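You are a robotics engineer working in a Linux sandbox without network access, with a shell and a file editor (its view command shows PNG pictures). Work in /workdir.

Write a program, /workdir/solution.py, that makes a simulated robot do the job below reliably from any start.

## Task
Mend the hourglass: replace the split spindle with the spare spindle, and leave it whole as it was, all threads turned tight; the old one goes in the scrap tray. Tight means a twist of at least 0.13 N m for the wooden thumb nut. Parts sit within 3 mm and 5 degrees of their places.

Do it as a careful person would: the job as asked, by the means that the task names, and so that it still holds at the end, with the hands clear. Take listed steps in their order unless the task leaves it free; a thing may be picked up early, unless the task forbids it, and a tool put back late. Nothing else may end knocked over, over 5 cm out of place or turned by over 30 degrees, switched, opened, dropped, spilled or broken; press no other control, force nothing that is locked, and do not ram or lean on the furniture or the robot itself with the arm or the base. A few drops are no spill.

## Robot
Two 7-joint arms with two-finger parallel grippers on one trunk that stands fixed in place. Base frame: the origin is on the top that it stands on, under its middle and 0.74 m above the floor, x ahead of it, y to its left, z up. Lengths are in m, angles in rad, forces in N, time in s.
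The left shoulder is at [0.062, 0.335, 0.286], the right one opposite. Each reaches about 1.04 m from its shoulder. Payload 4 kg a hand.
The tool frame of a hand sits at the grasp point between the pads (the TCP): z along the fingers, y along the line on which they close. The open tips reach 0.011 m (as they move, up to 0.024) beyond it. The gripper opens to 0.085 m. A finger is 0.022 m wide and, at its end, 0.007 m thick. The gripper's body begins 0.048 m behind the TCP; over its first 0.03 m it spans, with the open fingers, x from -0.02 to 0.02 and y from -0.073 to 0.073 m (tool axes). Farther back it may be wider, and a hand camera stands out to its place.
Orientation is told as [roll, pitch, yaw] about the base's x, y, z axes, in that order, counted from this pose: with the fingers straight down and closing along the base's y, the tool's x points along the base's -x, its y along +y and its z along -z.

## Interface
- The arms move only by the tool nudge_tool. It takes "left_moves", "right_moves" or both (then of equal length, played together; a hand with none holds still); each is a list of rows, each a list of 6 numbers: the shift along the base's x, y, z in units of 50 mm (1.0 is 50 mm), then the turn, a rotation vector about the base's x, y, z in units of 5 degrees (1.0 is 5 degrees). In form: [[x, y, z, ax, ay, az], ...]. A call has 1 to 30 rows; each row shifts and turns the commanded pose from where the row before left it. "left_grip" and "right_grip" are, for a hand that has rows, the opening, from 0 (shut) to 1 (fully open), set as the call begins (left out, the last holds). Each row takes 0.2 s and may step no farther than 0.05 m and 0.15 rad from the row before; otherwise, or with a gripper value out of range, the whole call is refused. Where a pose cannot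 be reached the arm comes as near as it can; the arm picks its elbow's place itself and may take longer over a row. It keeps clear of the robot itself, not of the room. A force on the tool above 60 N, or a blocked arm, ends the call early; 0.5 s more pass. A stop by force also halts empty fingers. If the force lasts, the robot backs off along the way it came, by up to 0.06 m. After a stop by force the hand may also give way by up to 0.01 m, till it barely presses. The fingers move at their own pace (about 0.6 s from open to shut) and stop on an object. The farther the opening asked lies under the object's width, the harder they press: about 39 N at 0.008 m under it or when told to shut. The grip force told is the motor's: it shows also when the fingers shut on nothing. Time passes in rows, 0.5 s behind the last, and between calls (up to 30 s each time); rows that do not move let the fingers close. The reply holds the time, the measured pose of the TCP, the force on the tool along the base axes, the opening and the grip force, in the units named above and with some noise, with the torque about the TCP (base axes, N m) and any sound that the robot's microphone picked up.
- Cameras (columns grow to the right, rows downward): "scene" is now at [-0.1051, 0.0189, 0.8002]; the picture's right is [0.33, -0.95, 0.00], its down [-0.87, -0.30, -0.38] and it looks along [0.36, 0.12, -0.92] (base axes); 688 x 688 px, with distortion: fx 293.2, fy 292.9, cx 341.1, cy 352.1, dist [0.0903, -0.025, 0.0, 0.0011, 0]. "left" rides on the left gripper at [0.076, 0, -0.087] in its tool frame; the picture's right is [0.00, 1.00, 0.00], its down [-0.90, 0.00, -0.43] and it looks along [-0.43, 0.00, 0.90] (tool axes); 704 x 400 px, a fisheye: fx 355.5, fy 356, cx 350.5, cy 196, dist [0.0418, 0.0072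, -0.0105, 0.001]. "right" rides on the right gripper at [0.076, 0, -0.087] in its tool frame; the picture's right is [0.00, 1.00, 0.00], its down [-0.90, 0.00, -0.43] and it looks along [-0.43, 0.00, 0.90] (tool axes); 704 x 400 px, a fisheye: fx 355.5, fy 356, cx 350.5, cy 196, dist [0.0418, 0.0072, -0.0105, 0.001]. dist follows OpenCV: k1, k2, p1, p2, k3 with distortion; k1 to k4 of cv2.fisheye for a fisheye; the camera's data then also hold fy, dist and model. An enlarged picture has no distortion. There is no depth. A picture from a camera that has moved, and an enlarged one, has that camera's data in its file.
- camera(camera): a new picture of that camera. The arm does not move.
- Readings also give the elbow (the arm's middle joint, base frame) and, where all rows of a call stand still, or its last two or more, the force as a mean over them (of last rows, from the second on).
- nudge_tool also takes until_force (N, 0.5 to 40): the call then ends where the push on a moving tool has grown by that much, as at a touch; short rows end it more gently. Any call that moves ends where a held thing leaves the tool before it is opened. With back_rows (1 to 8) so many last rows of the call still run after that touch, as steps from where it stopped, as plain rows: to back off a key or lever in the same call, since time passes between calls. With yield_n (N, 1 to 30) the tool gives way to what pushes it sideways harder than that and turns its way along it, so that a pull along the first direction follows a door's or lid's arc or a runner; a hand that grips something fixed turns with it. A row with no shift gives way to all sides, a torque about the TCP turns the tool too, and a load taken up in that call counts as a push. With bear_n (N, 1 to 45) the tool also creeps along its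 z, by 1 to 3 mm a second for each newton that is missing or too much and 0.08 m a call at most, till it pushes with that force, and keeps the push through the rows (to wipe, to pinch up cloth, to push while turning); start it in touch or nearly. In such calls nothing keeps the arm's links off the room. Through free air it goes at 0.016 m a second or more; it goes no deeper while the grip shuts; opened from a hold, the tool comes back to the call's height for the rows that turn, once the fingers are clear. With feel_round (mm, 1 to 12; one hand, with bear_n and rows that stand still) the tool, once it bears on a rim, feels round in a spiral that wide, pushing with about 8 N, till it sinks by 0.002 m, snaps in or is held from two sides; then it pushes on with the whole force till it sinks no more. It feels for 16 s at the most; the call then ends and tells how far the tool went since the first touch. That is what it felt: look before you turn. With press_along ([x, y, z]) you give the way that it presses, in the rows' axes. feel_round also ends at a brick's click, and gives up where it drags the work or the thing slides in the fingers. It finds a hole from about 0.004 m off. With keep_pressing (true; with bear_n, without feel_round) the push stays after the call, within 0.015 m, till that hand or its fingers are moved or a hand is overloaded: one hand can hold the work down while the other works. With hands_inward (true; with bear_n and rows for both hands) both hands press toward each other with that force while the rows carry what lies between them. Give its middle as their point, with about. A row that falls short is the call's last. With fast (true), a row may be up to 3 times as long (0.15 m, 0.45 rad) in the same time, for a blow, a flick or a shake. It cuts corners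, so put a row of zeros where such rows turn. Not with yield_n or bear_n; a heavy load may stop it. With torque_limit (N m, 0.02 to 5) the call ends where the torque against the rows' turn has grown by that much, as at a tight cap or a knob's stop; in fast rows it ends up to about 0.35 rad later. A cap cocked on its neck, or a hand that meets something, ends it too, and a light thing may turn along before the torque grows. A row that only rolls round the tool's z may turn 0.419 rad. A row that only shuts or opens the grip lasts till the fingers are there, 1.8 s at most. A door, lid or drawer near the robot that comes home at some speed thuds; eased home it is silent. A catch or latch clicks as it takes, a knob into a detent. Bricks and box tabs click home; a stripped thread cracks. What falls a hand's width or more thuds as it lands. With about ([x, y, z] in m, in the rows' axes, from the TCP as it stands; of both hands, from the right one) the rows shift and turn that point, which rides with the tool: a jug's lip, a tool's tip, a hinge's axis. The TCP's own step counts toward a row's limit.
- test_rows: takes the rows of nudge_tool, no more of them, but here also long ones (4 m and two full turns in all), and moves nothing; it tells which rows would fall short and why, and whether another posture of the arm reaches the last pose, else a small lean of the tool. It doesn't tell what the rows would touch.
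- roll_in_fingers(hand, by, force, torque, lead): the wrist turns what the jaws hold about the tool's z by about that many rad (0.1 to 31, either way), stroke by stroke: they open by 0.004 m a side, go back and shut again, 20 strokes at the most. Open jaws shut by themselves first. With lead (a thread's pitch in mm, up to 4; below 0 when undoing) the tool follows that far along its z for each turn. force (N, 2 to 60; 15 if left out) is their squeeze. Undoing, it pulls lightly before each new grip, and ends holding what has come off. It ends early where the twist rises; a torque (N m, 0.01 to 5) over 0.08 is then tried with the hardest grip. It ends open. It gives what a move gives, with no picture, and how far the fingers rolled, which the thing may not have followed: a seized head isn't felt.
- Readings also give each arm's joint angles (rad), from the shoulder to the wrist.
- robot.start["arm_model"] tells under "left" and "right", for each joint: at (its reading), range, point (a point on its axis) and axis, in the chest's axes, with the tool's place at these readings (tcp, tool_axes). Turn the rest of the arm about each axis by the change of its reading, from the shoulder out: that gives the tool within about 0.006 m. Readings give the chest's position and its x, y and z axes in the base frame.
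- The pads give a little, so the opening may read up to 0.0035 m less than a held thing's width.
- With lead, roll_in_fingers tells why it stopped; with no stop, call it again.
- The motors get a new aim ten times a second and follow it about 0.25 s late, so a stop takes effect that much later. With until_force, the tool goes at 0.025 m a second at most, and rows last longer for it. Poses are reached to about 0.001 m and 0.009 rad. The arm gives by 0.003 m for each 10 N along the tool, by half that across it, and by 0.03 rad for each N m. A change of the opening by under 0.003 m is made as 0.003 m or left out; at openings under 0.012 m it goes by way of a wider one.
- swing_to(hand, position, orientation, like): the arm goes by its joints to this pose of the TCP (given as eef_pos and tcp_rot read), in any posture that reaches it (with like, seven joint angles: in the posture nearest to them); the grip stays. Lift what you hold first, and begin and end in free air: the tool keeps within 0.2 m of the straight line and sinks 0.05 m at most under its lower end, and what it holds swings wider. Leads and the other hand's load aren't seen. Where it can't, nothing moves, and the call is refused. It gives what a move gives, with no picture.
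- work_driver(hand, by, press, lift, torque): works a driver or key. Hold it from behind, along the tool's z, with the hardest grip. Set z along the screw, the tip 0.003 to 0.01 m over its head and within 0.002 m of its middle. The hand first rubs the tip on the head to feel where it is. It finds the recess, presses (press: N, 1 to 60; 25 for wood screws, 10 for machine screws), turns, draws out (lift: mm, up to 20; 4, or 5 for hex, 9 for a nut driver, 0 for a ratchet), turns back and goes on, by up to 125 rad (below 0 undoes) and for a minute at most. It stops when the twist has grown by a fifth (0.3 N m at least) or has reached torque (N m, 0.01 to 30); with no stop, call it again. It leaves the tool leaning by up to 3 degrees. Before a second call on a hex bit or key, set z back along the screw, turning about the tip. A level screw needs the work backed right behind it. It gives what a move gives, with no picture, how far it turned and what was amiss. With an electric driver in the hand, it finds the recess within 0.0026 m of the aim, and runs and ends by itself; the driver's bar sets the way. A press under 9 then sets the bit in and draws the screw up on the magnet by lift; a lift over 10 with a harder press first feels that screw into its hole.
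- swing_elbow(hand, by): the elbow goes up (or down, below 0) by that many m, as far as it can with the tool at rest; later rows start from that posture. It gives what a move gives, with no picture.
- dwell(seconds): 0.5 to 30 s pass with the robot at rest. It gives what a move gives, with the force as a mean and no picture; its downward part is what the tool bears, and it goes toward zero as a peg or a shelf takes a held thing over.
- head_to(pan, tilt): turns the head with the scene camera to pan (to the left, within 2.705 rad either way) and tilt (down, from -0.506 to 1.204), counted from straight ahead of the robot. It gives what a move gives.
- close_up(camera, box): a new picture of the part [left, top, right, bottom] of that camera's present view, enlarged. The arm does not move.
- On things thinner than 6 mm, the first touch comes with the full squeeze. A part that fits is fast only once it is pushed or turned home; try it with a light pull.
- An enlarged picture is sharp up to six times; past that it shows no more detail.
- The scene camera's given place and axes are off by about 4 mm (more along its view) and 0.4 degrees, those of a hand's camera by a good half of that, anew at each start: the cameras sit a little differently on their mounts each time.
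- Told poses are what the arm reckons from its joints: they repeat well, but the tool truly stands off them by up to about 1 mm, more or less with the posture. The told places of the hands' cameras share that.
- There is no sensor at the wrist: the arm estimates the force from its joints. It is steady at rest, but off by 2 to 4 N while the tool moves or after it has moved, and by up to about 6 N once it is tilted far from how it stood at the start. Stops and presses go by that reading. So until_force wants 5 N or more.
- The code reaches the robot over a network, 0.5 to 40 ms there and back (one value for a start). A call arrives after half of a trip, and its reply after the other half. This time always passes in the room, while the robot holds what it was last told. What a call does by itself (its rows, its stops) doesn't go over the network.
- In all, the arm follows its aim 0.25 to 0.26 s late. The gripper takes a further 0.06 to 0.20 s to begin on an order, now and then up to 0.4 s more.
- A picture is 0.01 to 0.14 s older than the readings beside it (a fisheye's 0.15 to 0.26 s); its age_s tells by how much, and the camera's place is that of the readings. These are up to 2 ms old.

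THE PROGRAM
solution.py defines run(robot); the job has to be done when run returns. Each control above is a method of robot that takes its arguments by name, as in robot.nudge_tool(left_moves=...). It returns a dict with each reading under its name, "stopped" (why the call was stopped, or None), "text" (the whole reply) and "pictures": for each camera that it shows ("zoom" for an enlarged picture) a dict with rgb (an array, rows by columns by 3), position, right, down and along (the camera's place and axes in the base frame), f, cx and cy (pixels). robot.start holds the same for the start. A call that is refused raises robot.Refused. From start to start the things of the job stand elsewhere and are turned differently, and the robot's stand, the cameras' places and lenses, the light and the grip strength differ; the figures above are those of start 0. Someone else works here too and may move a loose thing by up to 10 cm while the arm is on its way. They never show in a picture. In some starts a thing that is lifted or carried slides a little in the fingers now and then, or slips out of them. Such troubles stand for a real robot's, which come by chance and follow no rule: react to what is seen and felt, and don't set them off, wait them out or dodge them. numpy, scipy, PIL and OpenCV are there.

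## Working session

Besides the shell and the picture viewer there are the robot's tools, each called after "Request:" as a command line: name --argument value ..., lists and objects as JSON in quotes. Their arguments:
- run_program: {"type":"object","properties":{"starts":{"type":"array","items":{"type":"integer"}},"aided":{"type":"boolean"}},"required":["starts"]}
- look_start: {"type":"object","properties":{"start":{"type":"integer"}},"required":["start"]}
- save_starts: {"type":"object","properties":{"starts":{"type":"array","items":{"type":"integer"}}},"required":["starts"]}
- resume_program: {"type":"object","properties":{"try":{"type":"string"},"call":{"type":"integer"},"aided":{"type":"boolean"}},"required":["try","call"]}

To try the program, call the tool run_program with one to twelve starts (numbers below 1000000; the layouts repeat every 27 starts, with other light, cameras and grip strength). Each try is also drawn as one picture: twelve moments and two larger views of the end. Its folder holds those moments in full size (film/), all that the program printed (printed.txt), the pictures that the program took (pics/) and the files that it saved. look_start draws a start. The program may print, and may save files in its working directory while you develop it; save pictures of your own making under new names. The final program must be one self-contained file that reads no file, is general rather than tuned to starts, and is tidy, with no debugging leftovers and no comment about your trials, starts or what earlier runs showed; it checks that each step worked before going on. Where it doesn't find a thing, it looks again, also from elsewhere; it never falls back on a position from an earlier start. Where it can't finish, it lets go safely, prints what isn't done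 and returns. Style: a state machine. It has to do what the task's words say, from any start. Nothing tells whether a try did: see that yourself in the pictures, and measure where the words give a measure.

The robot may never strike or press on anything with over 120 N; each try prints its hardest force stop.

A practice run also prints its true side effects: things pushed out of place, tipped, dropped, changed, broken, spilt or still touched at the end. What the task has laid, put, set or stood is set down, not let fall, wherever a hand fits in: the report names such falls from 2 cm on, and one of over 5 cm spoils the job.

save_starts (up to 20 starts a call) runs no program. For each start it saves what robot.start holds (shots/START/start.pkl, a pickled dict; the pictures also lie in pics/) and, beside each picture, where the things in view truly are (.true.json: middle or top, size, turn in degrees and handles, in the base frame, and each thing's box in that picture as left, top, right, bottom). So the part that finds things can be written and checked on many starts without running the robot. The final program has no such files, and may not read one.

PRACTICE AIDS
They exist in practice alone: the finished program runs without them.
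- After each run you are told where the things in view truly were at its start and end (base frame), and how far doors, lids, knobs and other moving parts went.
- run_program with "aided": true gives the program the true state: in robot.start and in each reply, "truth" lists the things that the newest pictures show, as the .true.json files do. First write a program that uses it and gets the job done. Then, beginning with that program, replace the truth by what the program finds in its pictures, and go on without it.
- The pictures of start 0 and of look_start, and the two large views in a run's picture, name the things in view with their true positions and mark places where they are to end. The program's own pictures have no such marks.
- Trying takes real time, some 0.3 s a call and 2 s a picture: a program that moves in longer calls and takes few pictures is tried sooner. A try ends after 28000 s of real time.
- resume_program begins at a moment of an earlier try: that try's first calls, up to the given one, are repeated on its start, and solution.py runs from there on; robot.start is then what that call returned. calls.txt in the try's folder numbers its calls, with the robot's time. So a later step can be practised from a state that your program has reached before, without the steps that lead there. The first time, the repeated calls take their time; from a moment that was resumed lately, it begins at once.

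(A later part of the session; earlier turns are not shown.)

```bash
cd /workdir; ls; cat lib0.py; cat t.py
```

```text
k.py
lib0.py
mont.py
pics
runs
shots
solution.py
start0
survey.py
t.py
import numpy as np, pickle, cv2
from scipy.spatial.transform import Rotation as Rot
R0=np.diag([-1.,1,-1])
def rpy2R(r): return Rot.from_euler('xyz',r).as_matrix()@R0
def R2rpy(R): return Rot.from_matrix(R@R0).as_euler('xyz')
def down(yaw): return rpy2R([0,0,yaw])
def frame(z,x):
    z=np.array(z,float);z/=np.linalg.norm(z);x=np.array(x,float);x-=z*(x@z);x/=np.linalg.norm(x)
    return np.stack([x,np.cross(z,x),z],1)
class B:
    def __init__(s,robot):
        s.r=robot; s.last=robot.start; s.truth=robot.start.get('truth')
    def up(s,r):
        if 'left_eef_pos' in r: s.last=r
        if r.get('truth'): s.truth=r['truth']
        return r
    def pose(s,h): return np.array(s.last[h+'_eef_pos']),rpy2R(s.last[h+'_tcp_rot'])
    def rows(s,h,p,R,step=0.04,astep=0.12):
        p0,Ra=s.pose(h)
        if R is None: R=Ra
        d=np.array(p)-p0; rv=Rot.from_matrix(R@Ra.T).as_rotvec()
        n=max(1,int(np.ceil(max(np.linalg.norm(d)/step,np.linalg.norm(rv)/astep))))
        return [list(d/n/0.05)+list(np.degrees(rv)/n/5)]*n
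    def go(s,h,p,R=None,grip=None,step=0.04,astep=0.12,**k):
        rows=s.rows(h,p,R,step,astep)
        while rows:
            a={h+'_moves':rows[:30]}; rows=rows[30:]
            if grip is not None: a[h+'_grip']=grip
            r=s.up(s.r.nudge_tool(**a,**k))
            if r['stopped']: print('STOP',r['stopped']); break
        q,Q=s.pose(h)
        if np.linalg.norm(q-p)>0.003: print(h,'go',np.round(p,4),'err',np.round((q-p)*1000,1),'ang',None if R is None else round(np.degrees(Rot.from_matrix(R@Q.T).magnitude()),2),'J',s.last[h+'_joint angles'],'F',s.last[h+'_ft_force'])
        return r
    def things(s,name): return [t for t in s.truth if t['name']==name]
SIDE={'left':1,'right':-1}
def Rz(a): c,s=np.cos(a),np.sin(a); return np.array([[c,-s,0],[s,c,0],[0,0,1]])
def Ry(a): c,s=np.cos(a),np.sin(a); return np.array([[c,0,s],[0,1,0],[-s,0,c]])
def wrap(a): return (a+np.pi)%(2*np.pi)-np.pi
def ik(h,p,R):
    s=SIDE[h]; S=np.array([0.06,0.33*s,0.2857]); L1,L2=0.4208,0.3144
    W=np.array(p)-0.3095*R[:,2]; d=W-S; n=np.linalg.norm(d)
    c=(n*n-L1*L1-L2*L2)/(2*L1*L2)
    if abs(c)>1: return None
    q4=np.arccos(c); az=np.arctan2(d[1],d[0])
    q2=np.arctan2(np.hypot(d[0],d[1]),d[2])-np.arctan2(L2*np.sin(q4),L1+L2*c)
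    M=(Rz(az)@Ry(q2+q4)).T@R@np.diag([-1.,-1,1])
    a,q6,c7=Rot.from_matrix(M).as_euler('ZYZ')
    return np.array([-s*az,q2,0,q4,s*a,q6,s*c7])
def slant(phi,th,top=False):
    x=np.array([np.cos(th)*np.cos(phi),np.cos(th)*np.sin(phi),-np.sin(th)])
    return frame([-np.sin(th)*np.cos(phi),-np.sin(th)*np.sin(phi),-np.cos(th)],-x if top else x)
def swing(b,h,p,R):
    q=ik(h,p,R)
    b.up(b.r.swing_to(hand=h,position=[float(v) for v in p],orientation=[float(v) for v in R2rpy(R)],like=[float(v) for v in q]))
    if b.last['stopped'] or np.abs(q-b.last[h+'_joint angles']).max()>0.5: print(h,'swing',np.round(q,2),b.last[h+'_joint angles'],b.last['time_s'],b.last['stopped'])
import time
T0=time.time()
Z=[0]*6
def show(b,h,tag=''):
    r=b.last
    n=min(b.things('wooden thumb nut'),key=lambda t:np.linalg.norm(np.array(t['centre'])-r[h+'_eef_pos']))
    s=b.things('hourglass base')[0]
    print(tag,'t%.0f'%r['time_s'],'w%.0f'%(time.time()-T0),r[h+'_eef_pos'],'y%.0f'%np.degrees(r[h+'_tcp_rot'][2]),'F',r[h+'_ft_force'],'Tz',r[h+'_wrist_torque'][2],'g',r[h+'_finger_gap'],r[h+'_gripper_force'],'|n',n['centre'],'rel%.0f'%((n['yaw']-s['yaw']+180)%360-180),'b',s['centre'][:2],s['yaw'],s['tilt'],r['stopped'] or '',[l for l in r['text'].split('\n') if not l.startswith(('left','right','chest','head','time'))] or '')
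def hold(b,h,sp,phi):
    R=slant(np.radians(phi),np.radians(52)); g=np.array([sp[0],sp[1],0.075])
    swing(b,h,g-0.09*R[:,2]+[0,0,0.08],R)
    b.go(h,g-0.07*R[:,2],R,grip=0.4)
    b.go(h,g-0.012*R[:,2],R,step=0.02)
    b.up(b.r.nudge_tool(**{h+'_moves':[Z],h+'_grip':0.0}))
    print('held',b.last[h+'_finger_gap'],b.last[h+'_ft_force'])
def box_for(p,pts):
    uv=[]
    for P in pts:
        d=np.array(P)-p['position']; x,y,z=d@p['right'],d@p['down'],d@p['along']
        x/=z;y/=z;r2=x*x+y*y;k=p['dist'];s=1+k[0]*r2+k[1]*r2*r2
        uv.append((p['cx']+p['f']*x*s,p['cy']+p['fy']*y*s))
    uv=np.array(uv); return [int(v) for v in (*uv.min(0),*uv.max(0))]
def run(robot):
    b=B(robot); out={'truth':b.truth}
    c=np.array(b.things('hourglass base')[0]['centre'])
    rows={h+'_moves':[[0,0,(0.45-b.pose(h)[0][2])/0.05/3,0,0,0]]*3 for h in SIDE}
    b.up(robot.nudge_tool(**rows))
    for h in sorted(SIDE,key=lambda h:-SIDE[h]*b.pose(h)[0][1]):
        swing(b,h,[0.33,0.40*SIDE[h],0.45],down(1.6*SIDE[h]))
    robot.head_to(pan=0,tilt=1.2)
    p=robot.camera(camera='scene')['pictures']['scene']; out['scene']=p
    bx=box_for(p,[(x,y,0) for x in(-0.25,0.5) for y in(-0.38,0.38)])
    out['zoom']=robot.close_up(camera='scene',box=bx)['pictures']['zoom']
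    h='left' if b.things('spare spindle')[0]['centre'][1]<0 else 'right'; s=SIDE[h]
    az=np.arctan2(c[1]-0.33*s,c[0]-0.06)
    y=az+np.pi-s*2.0
    swing(b,h,[c[0],c[1],0.34],down(y))
    out['views']=[]
    def look(box):
        r=b.up(robot.close_up(camera=h,box=box)); out['views'].append((r['pictures']['zoom'],b.pose(h),h,b.truth))
    b.go(h,[c[0],c[1],0.28],down(y)); look([150,0,550,400])
    for k in range(3):
        b.go(h,[c[0],c[1],0.225],down(y+s*2.0*k)); look([190,20,510,340])
    pickle.dump(out,open('survey.pkl','wb'))
    if abs(c[0]-0.169)<0.002:
        st=9.7 if c[1]>0.01 else 11
        for sg in(-1,1,-1,1):
            n=int(270/st); b.up(robot.nudge_tool(**{h+'_moves':[[0,0,0,0,0,sg*s*st/5]]*n})); print(st,b.last['time_s'],b.last[h+'_joint angles'])
```

```bash
cd /workdir; cat > ld.py <<'E'
import pickle,glob,numpy as np,cv2,re
def surveys():
    out={}
    for f in sorted(glob.glob('runs/01[12]_start*/survey.pkl')):
        out[int(re.search(r'start(\d+)',f).group(1))]=pickle.load(open(f,'rb'))
    return out
def save(name,ims,cols,w=None):
    ims=[np.asarray(i) if np.asarray(i).ndim==3 else np.dstack([i]*3) for i in ims]
    ims=[i.astype(np.uint8) for i in ims]
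    if w: ims=[cv2.resize(i,(w,int(round(w*i.shape[0]/i.shape[1]))),interpolation=cv2.INTER_AREA) for i in ims]
    H=max(i.shape[0] for i in ims);W=max(i.shape[1] for i in ims)
    rows=(len(ims)+cols-1)//cols
    o=np.zeros((rows*H,cols*W,3),np.uint8)
    for k,i in enumerate(ims): o[k//cols*H:k//cols*H+i.shape[0],k%cols*W:k%cols*W+i.shape[1]]=i
    cv2.imwrite(name,o[...,::-1])
E
python3 -c "
from ld import *
S=surveys()
print(S.keys())
for k,s in S.items():
    print(k,s['zoom']['rgb'].shape,s['zoom']['f'],np.round(s['zoom']['position'],3),[v[0]['rgb'].shape for v in s['views']])
for t in S[0]['truth']: print(t)
save('pics/a.png',[s['zoom']['rgb'] for s in list(S.values())[:6]],3,600)
save('pics/b.png',[s['zoom']['rgb'] for s in list(S.values())[6:12]],3,600)
"
```

```text
dict_keys([0, 28, 29, 31, 32, 33, 34, 35, 37, 39, 44, 45, 46])
0 (688, 688, 3) 611.8 [-0.104  0.     0.799] [(704, 704, 3), (704, 704, 3), (704, 704, 3), (704, 704, 3)]
28 (688, 688, 3) 612.8 [-0.104 -0.     0.799] [(704, 704, 3), (704, 704, 3), (704, 704, 3), (704, 704, 3)]
29 (688, 688, 3) 614.1 [-0.104  0.     0.799] [(704, 704, 3), (704, 704, 3), (704, 704, 3), (704, 704, 3)]
31 (688, 688, 3) 612.8 [-0.104 -0.     0.799] [(704, 704, 3), (704, 704, 3), (704, 704, 3), (704, 704, 3)]
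32 (688, 688, 3) 613.1 [-0.104 -0.     0.799] [(704, 704, 3), (704, 704, 3), (704, 704, 3), (704, 704, 3)]
33 (688, 688, 3) 613.0 [-0.104 -0.     0.799] [(704, 704, 3), (704, 704, 3), (704, 704, 3), (704, 704, 3)]
34 (688, 688, 3) 611.6 [-0.104  0.     0.799] [(704, 704, 3), (704, 704, 3), (704, 704, 3), (704, 704, 3)]
35 (688, 688, 3) 613.9 [-0.104  0.     0.799] [(704, 704, 3), (704, 704, 3), (704, 704, 3), (704, 704, 3)]
37 (688, 688, 3) 611.8 [-0.104  0.     0.799] [(704, 704, 3), (704, 704, 3), (704, 704, 3), (704, 704, 3)]
39 (688, 688, 3) 613.9 [-0.104  0.     0.799] [(704, 704, 3), (704, 704, 3), (704, 704, 3), (704, 704, 3)]
44 (688, 688, 3) 613.5 [-0.104 -0.     0.799] [(704, 704, 3), (704, 704, 3), (704, 704, 3), (704, 704, 3)]
45 (688, 688, 3) 612.7 [-0.104  0.     0.799] [(704, 704, 3), (704, 704, 3), (704, 704, 3), (704, 704, 3)]
46 (688, 688, 3) 611.9 [-0.104  0.     0.799] [(704, 704, 3), (704, 704, 3), (704, 704, 3), (704, 704, 3)]
{'name': 'hourglass base', 'centre': [0.222, 0.016, 0.086], 'size': [0.123, 0.123, 0.171], 'yaw': 58.0, 'tilt': 0, 'foot_top_z': [0.0, 0.171]}
{'name': 'sand glass', 'centre': [0.222, 0.016, 0.087], 'size': [0.052, 0.052, 0.127], 'yaw': 58.0, 'tilt': 0, 'foot_top_z': [0.023, 0.15]}
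{'name': 'cherry spindle', 'centre': [0.224, 0.063, 0.087], 'size': [0.014, 0.015, 0.12], 'yaw': 58.0, 'tilt': 0, 'foot_top_z': [0.027, 0.147]}
{'name': 'cherry spindle', 'centre': [0.18, -0.006, 0.087], 'size': [0.014, 0.015, 0.12], 'yaw': 58.0, 'tilt': 0, 'foot_top_z': [0.027, 0.147]}
{'name': 'spare spindle', 'centre': [0.102, -0.14, 0.068], 'size': [0.014, 0.015, 0.12], 'yaw': 90.0, 'tilt': 0, 'foot_top_z': [0.008, 0.128]}
{'name': 'hourglass top', 'centre': [0.222, 0.016, 0.162], 'size': [0.123, 0.123, 0.031], 'yaw': 58.0, 'tilt': 0, 'foot_top_z': [0.147, 0.178]}
{'name': 'wooden thumb nut', 'centre': [0.224, 0.063, 0.173], 'size': [0.021, 0.022, 0.022], 'yaw': 58.0, 'tilt': 0, 'foot_top_z': [0.162, 0.184]}
{'name': 'wooden thumb nut', 'centre': [0.18, -0.006, 0.173], 'size': [0.021, 0.022, 0.022], 'yaw': 58.0, 'tilt': 0, 'foot_top_z': [0.162, 0.184]}
{'name': 'wooden thumb nut', 'centre': [0.262, -0.009, 0.173], 'size': [0.021, 0.022, 0.022], 'yaw': 58.0, 'tilt': 0, 'foot_top_z': [0.162, 0.184]}
{'name': 'split spindle', 'centre': [0.262, -0.009, 0.087], 'size': [0.014, 0.015, 0.12], 'yaw': 58.0, 'tilt': 0, 'foot_top_z': [0.027, 0.147]}
{'name': 'scrap tray', 'top': [0.092, 0.21, 0.004], 'size': [0.164, 0.094], 'yaw': 180.0}
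```

View /workdir/pics/a.png

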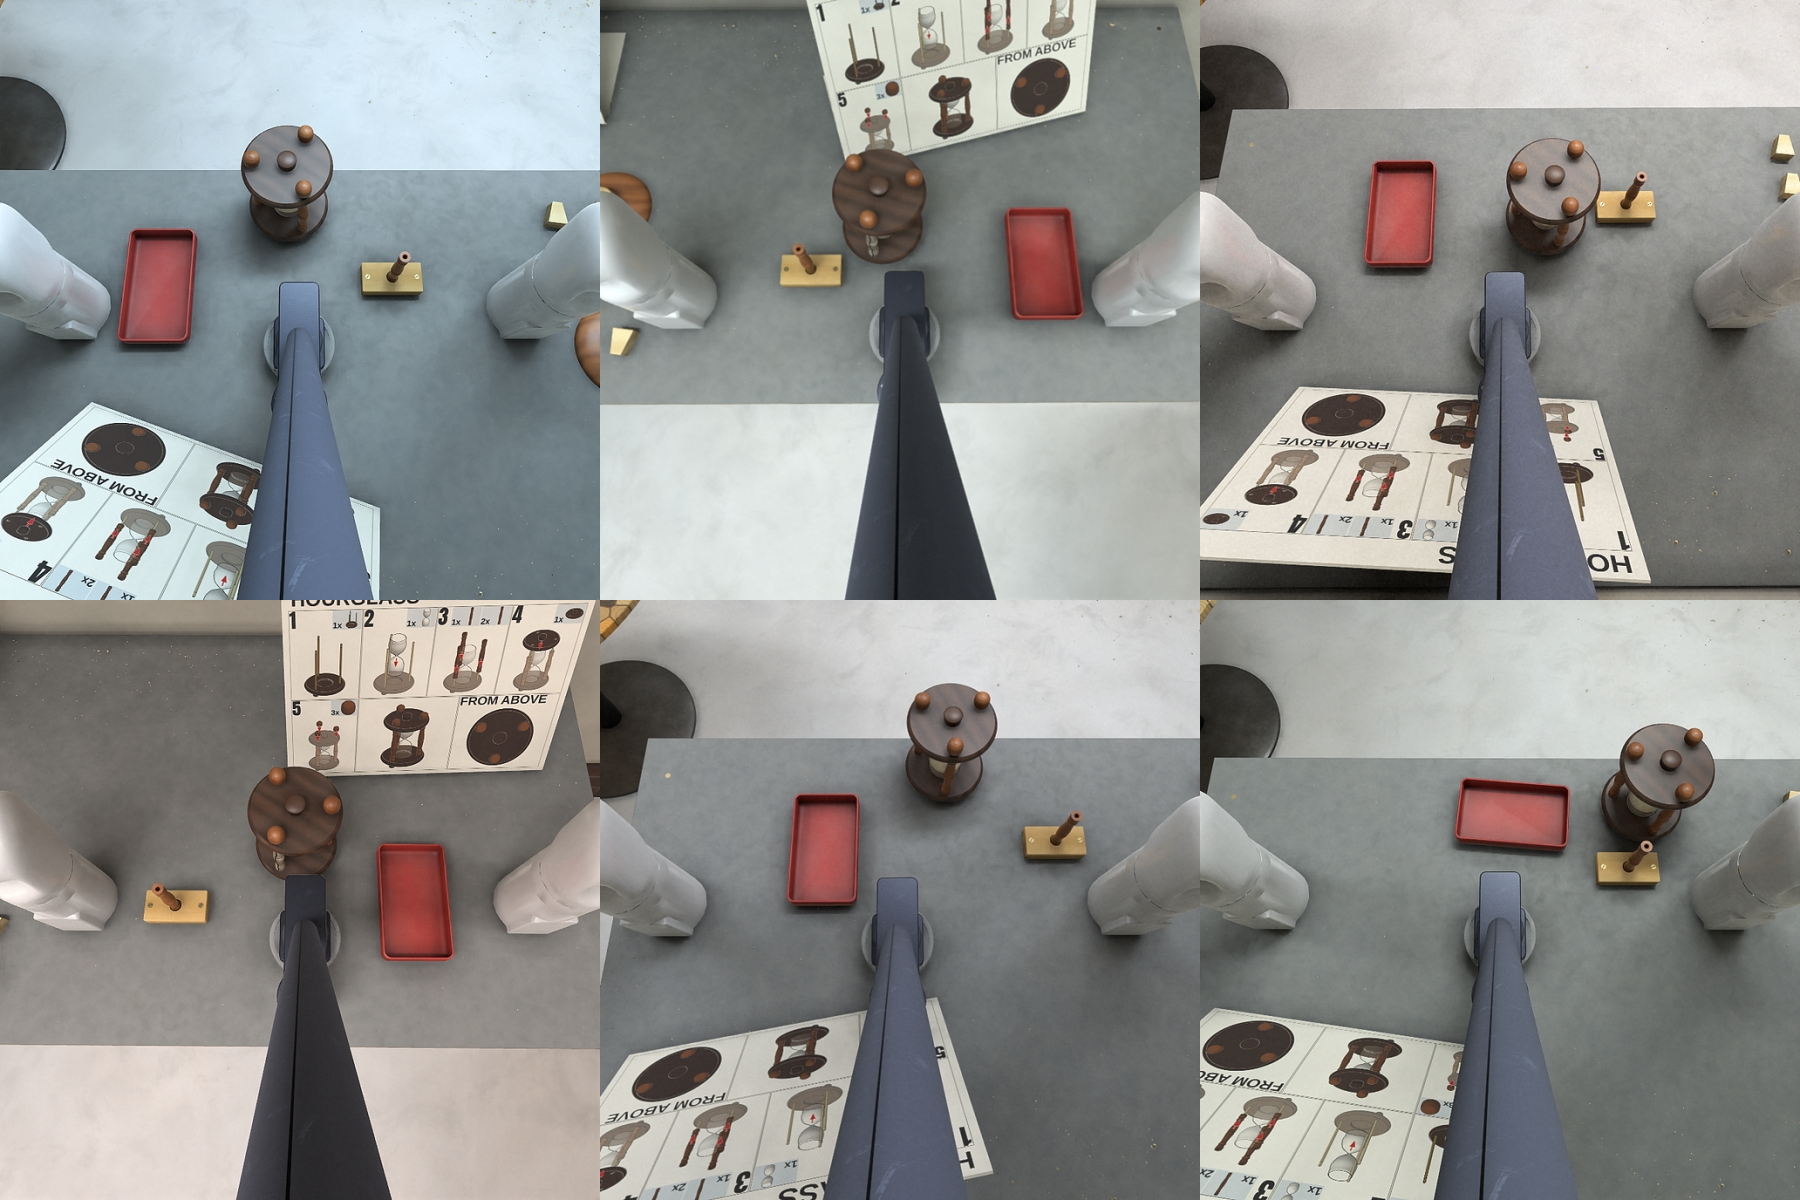

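View /workdir/pics/b.png

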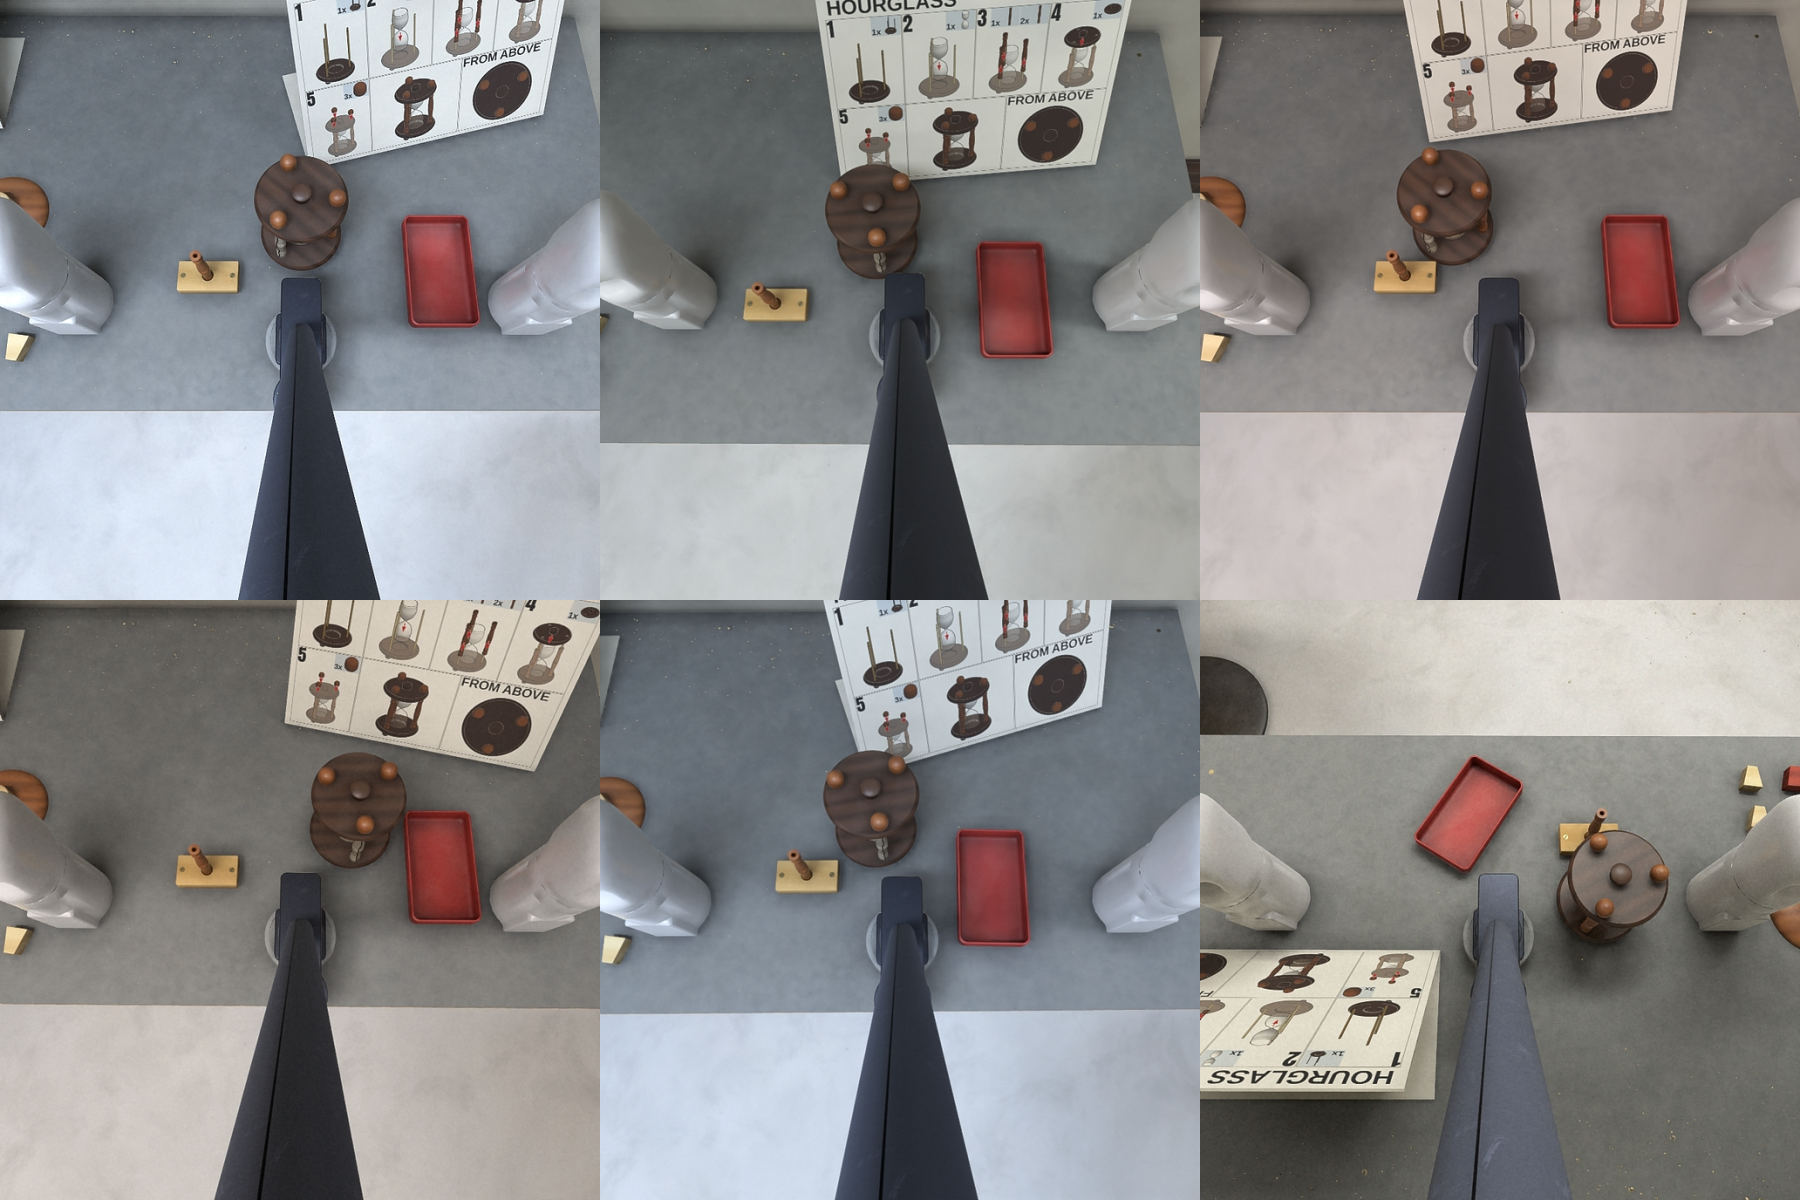

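```bash
cd /workdir; python3 -c "
from ld import *
S=surveys()
ims=[]
for k in (0,31,45): ims+=[v[0]['rgb'] for v in S[k]['views']]
save('pics/a.png',ims,4,480)
print({k:v for k,v in S[0]['views'][1][0].items() if k!='rgb'})
"
```

```text
{'position': array([0.1474, 0.0125, 0.3123]), 'right': array([-0.0473,  0.9989,  0.0012]), 'down': array([0.9024, 0.0422, 0.429 ]), 'along': array([ 0.4284,  0.0214, -0.9034]), 'f': 678.9, 'cx': 353.3, 'cy': 391.3, 'age_s': 0.184}
```

View /workdir/pics/a.png

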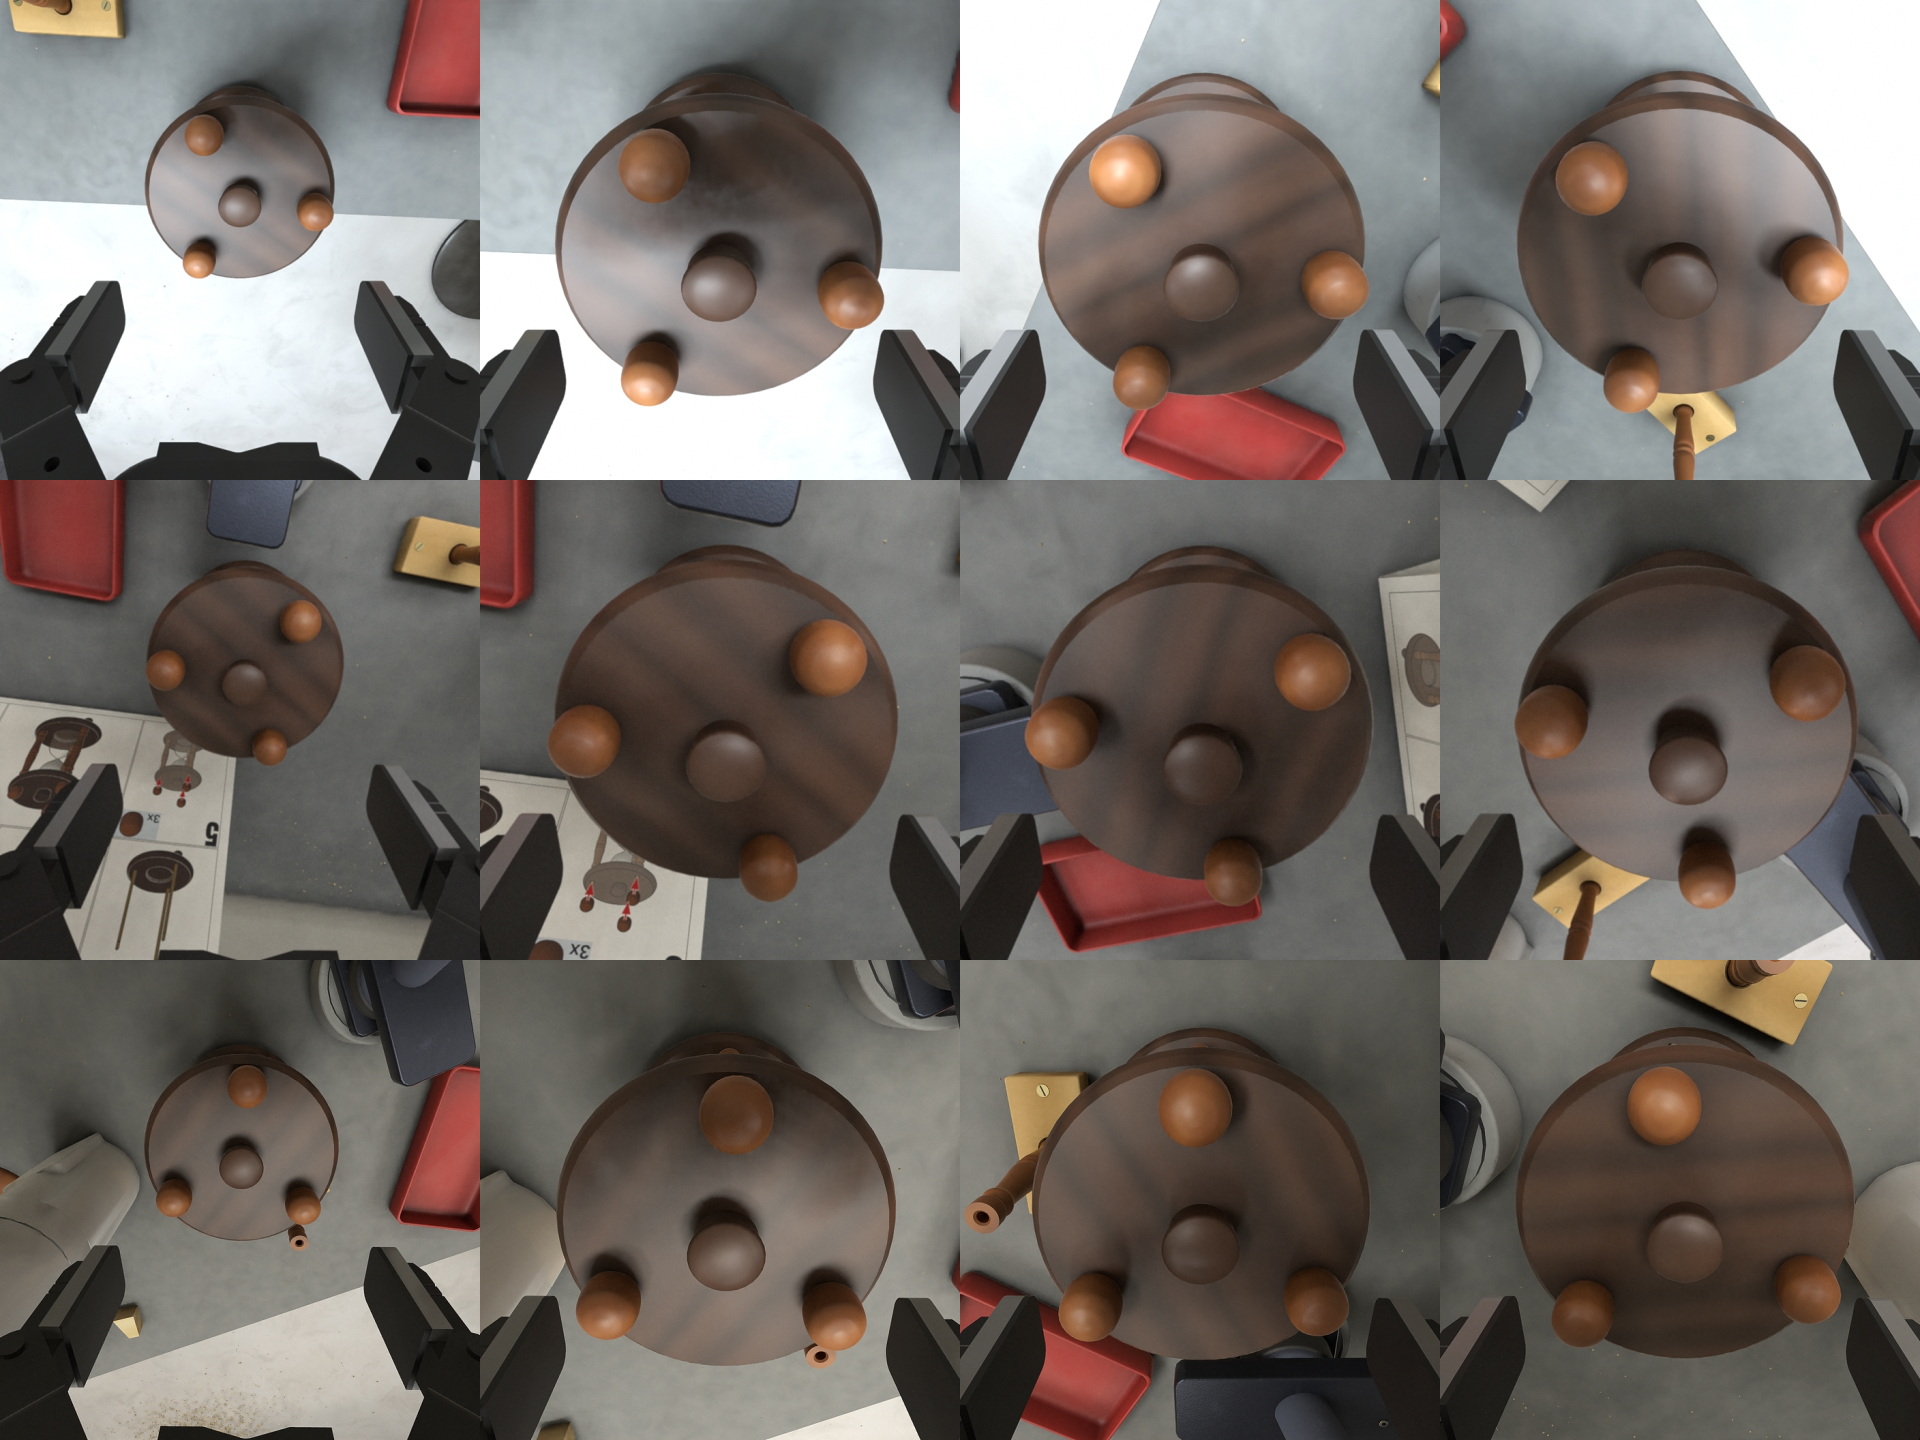

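```bash
cd /workdir; ls runs | tr '\n' ' '; ls runs/010*/ | head -20; ls runs/010*/pics | head; python3 -c "
import json,numpy as np
for i in range(27):
    t=json.load(open(f'shots/{i}/pics/000_scene.true.json'))['things']
    d={x['name']:x for x in t}
    g=lambda n,k='centre': (np.round(d[n][k][:2],3).tolist(),d[n]['yaw']) if n in d else None
    print(i,g('hourglass base'),g('spare spindle'),g('scrap tray','top'),[n for n in d if n not in ('hourglass base','sand glass','cherry spindle','spare spindle','hourglass top','wooden thumb nut','split spindle','scrap tray')])
"; tail -30 runs/010*/printed.txt | cut -c1-250 | head -40
```

```text
002_start1 004_start1 005_start0 006_start0 007_start0 008_start0 009_start0 009_start13 009_start5 010_start0 010_start11 010_start13 010_start16 010_start22 011_start0 012_start28 012_start29 012_start31 012_start32 012_start33 012_start34 012_start35 012_start37 012_start39 012_start44 012_start45 012_start46 runs/010_start0/:
calls.txt
film
film.png
pics
printed.txt
solution.py

runs/010_start11/:
calls.txt
film
film.png
pics
printed.txt
solution.py

runs/010_start13/:
calls.txt
film
film.png
runs/010_start0/pics:
000_left.json
000_left.png
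000_right.json
000_right.png
000_scene.json
000_scene.png
008_left.json
008_left.png
030_scene.json
0 ([0.222, 0.016], 58.0) ([0.102, -0.14], 90.0) ([0.092, 0.21], 180.0) []
1 ([0.169, 0.033], -106.0) ([0.098, 0.14], -90.0) ([0.108, -0.21], 0.0) ['hourglass leaflet']Traceback (most recent call last):
  File "<string>", line 7, in <module>
    print(i,g('hourglass base'),g('spare spindle'),g('scrap tray','top'),[n for n in d if n not in ('hourglass base','sand glass','cherry spindle','spare spindle','hourglass top','wooden thumb nut','split spindle','scrap tray')])
                                                   ~^^^^^^^^^^^^^^^^^^^^
  File "<string>", line 6, in <lambda>
    g=lambda n,k='centre': (np.round(d[n][k][:2],3).tolist(),d[n]['yaw']) if n in d else None
                                     ~~~~^^^
KeyError: 'top'
tail: option used in invalid context -- 3
```

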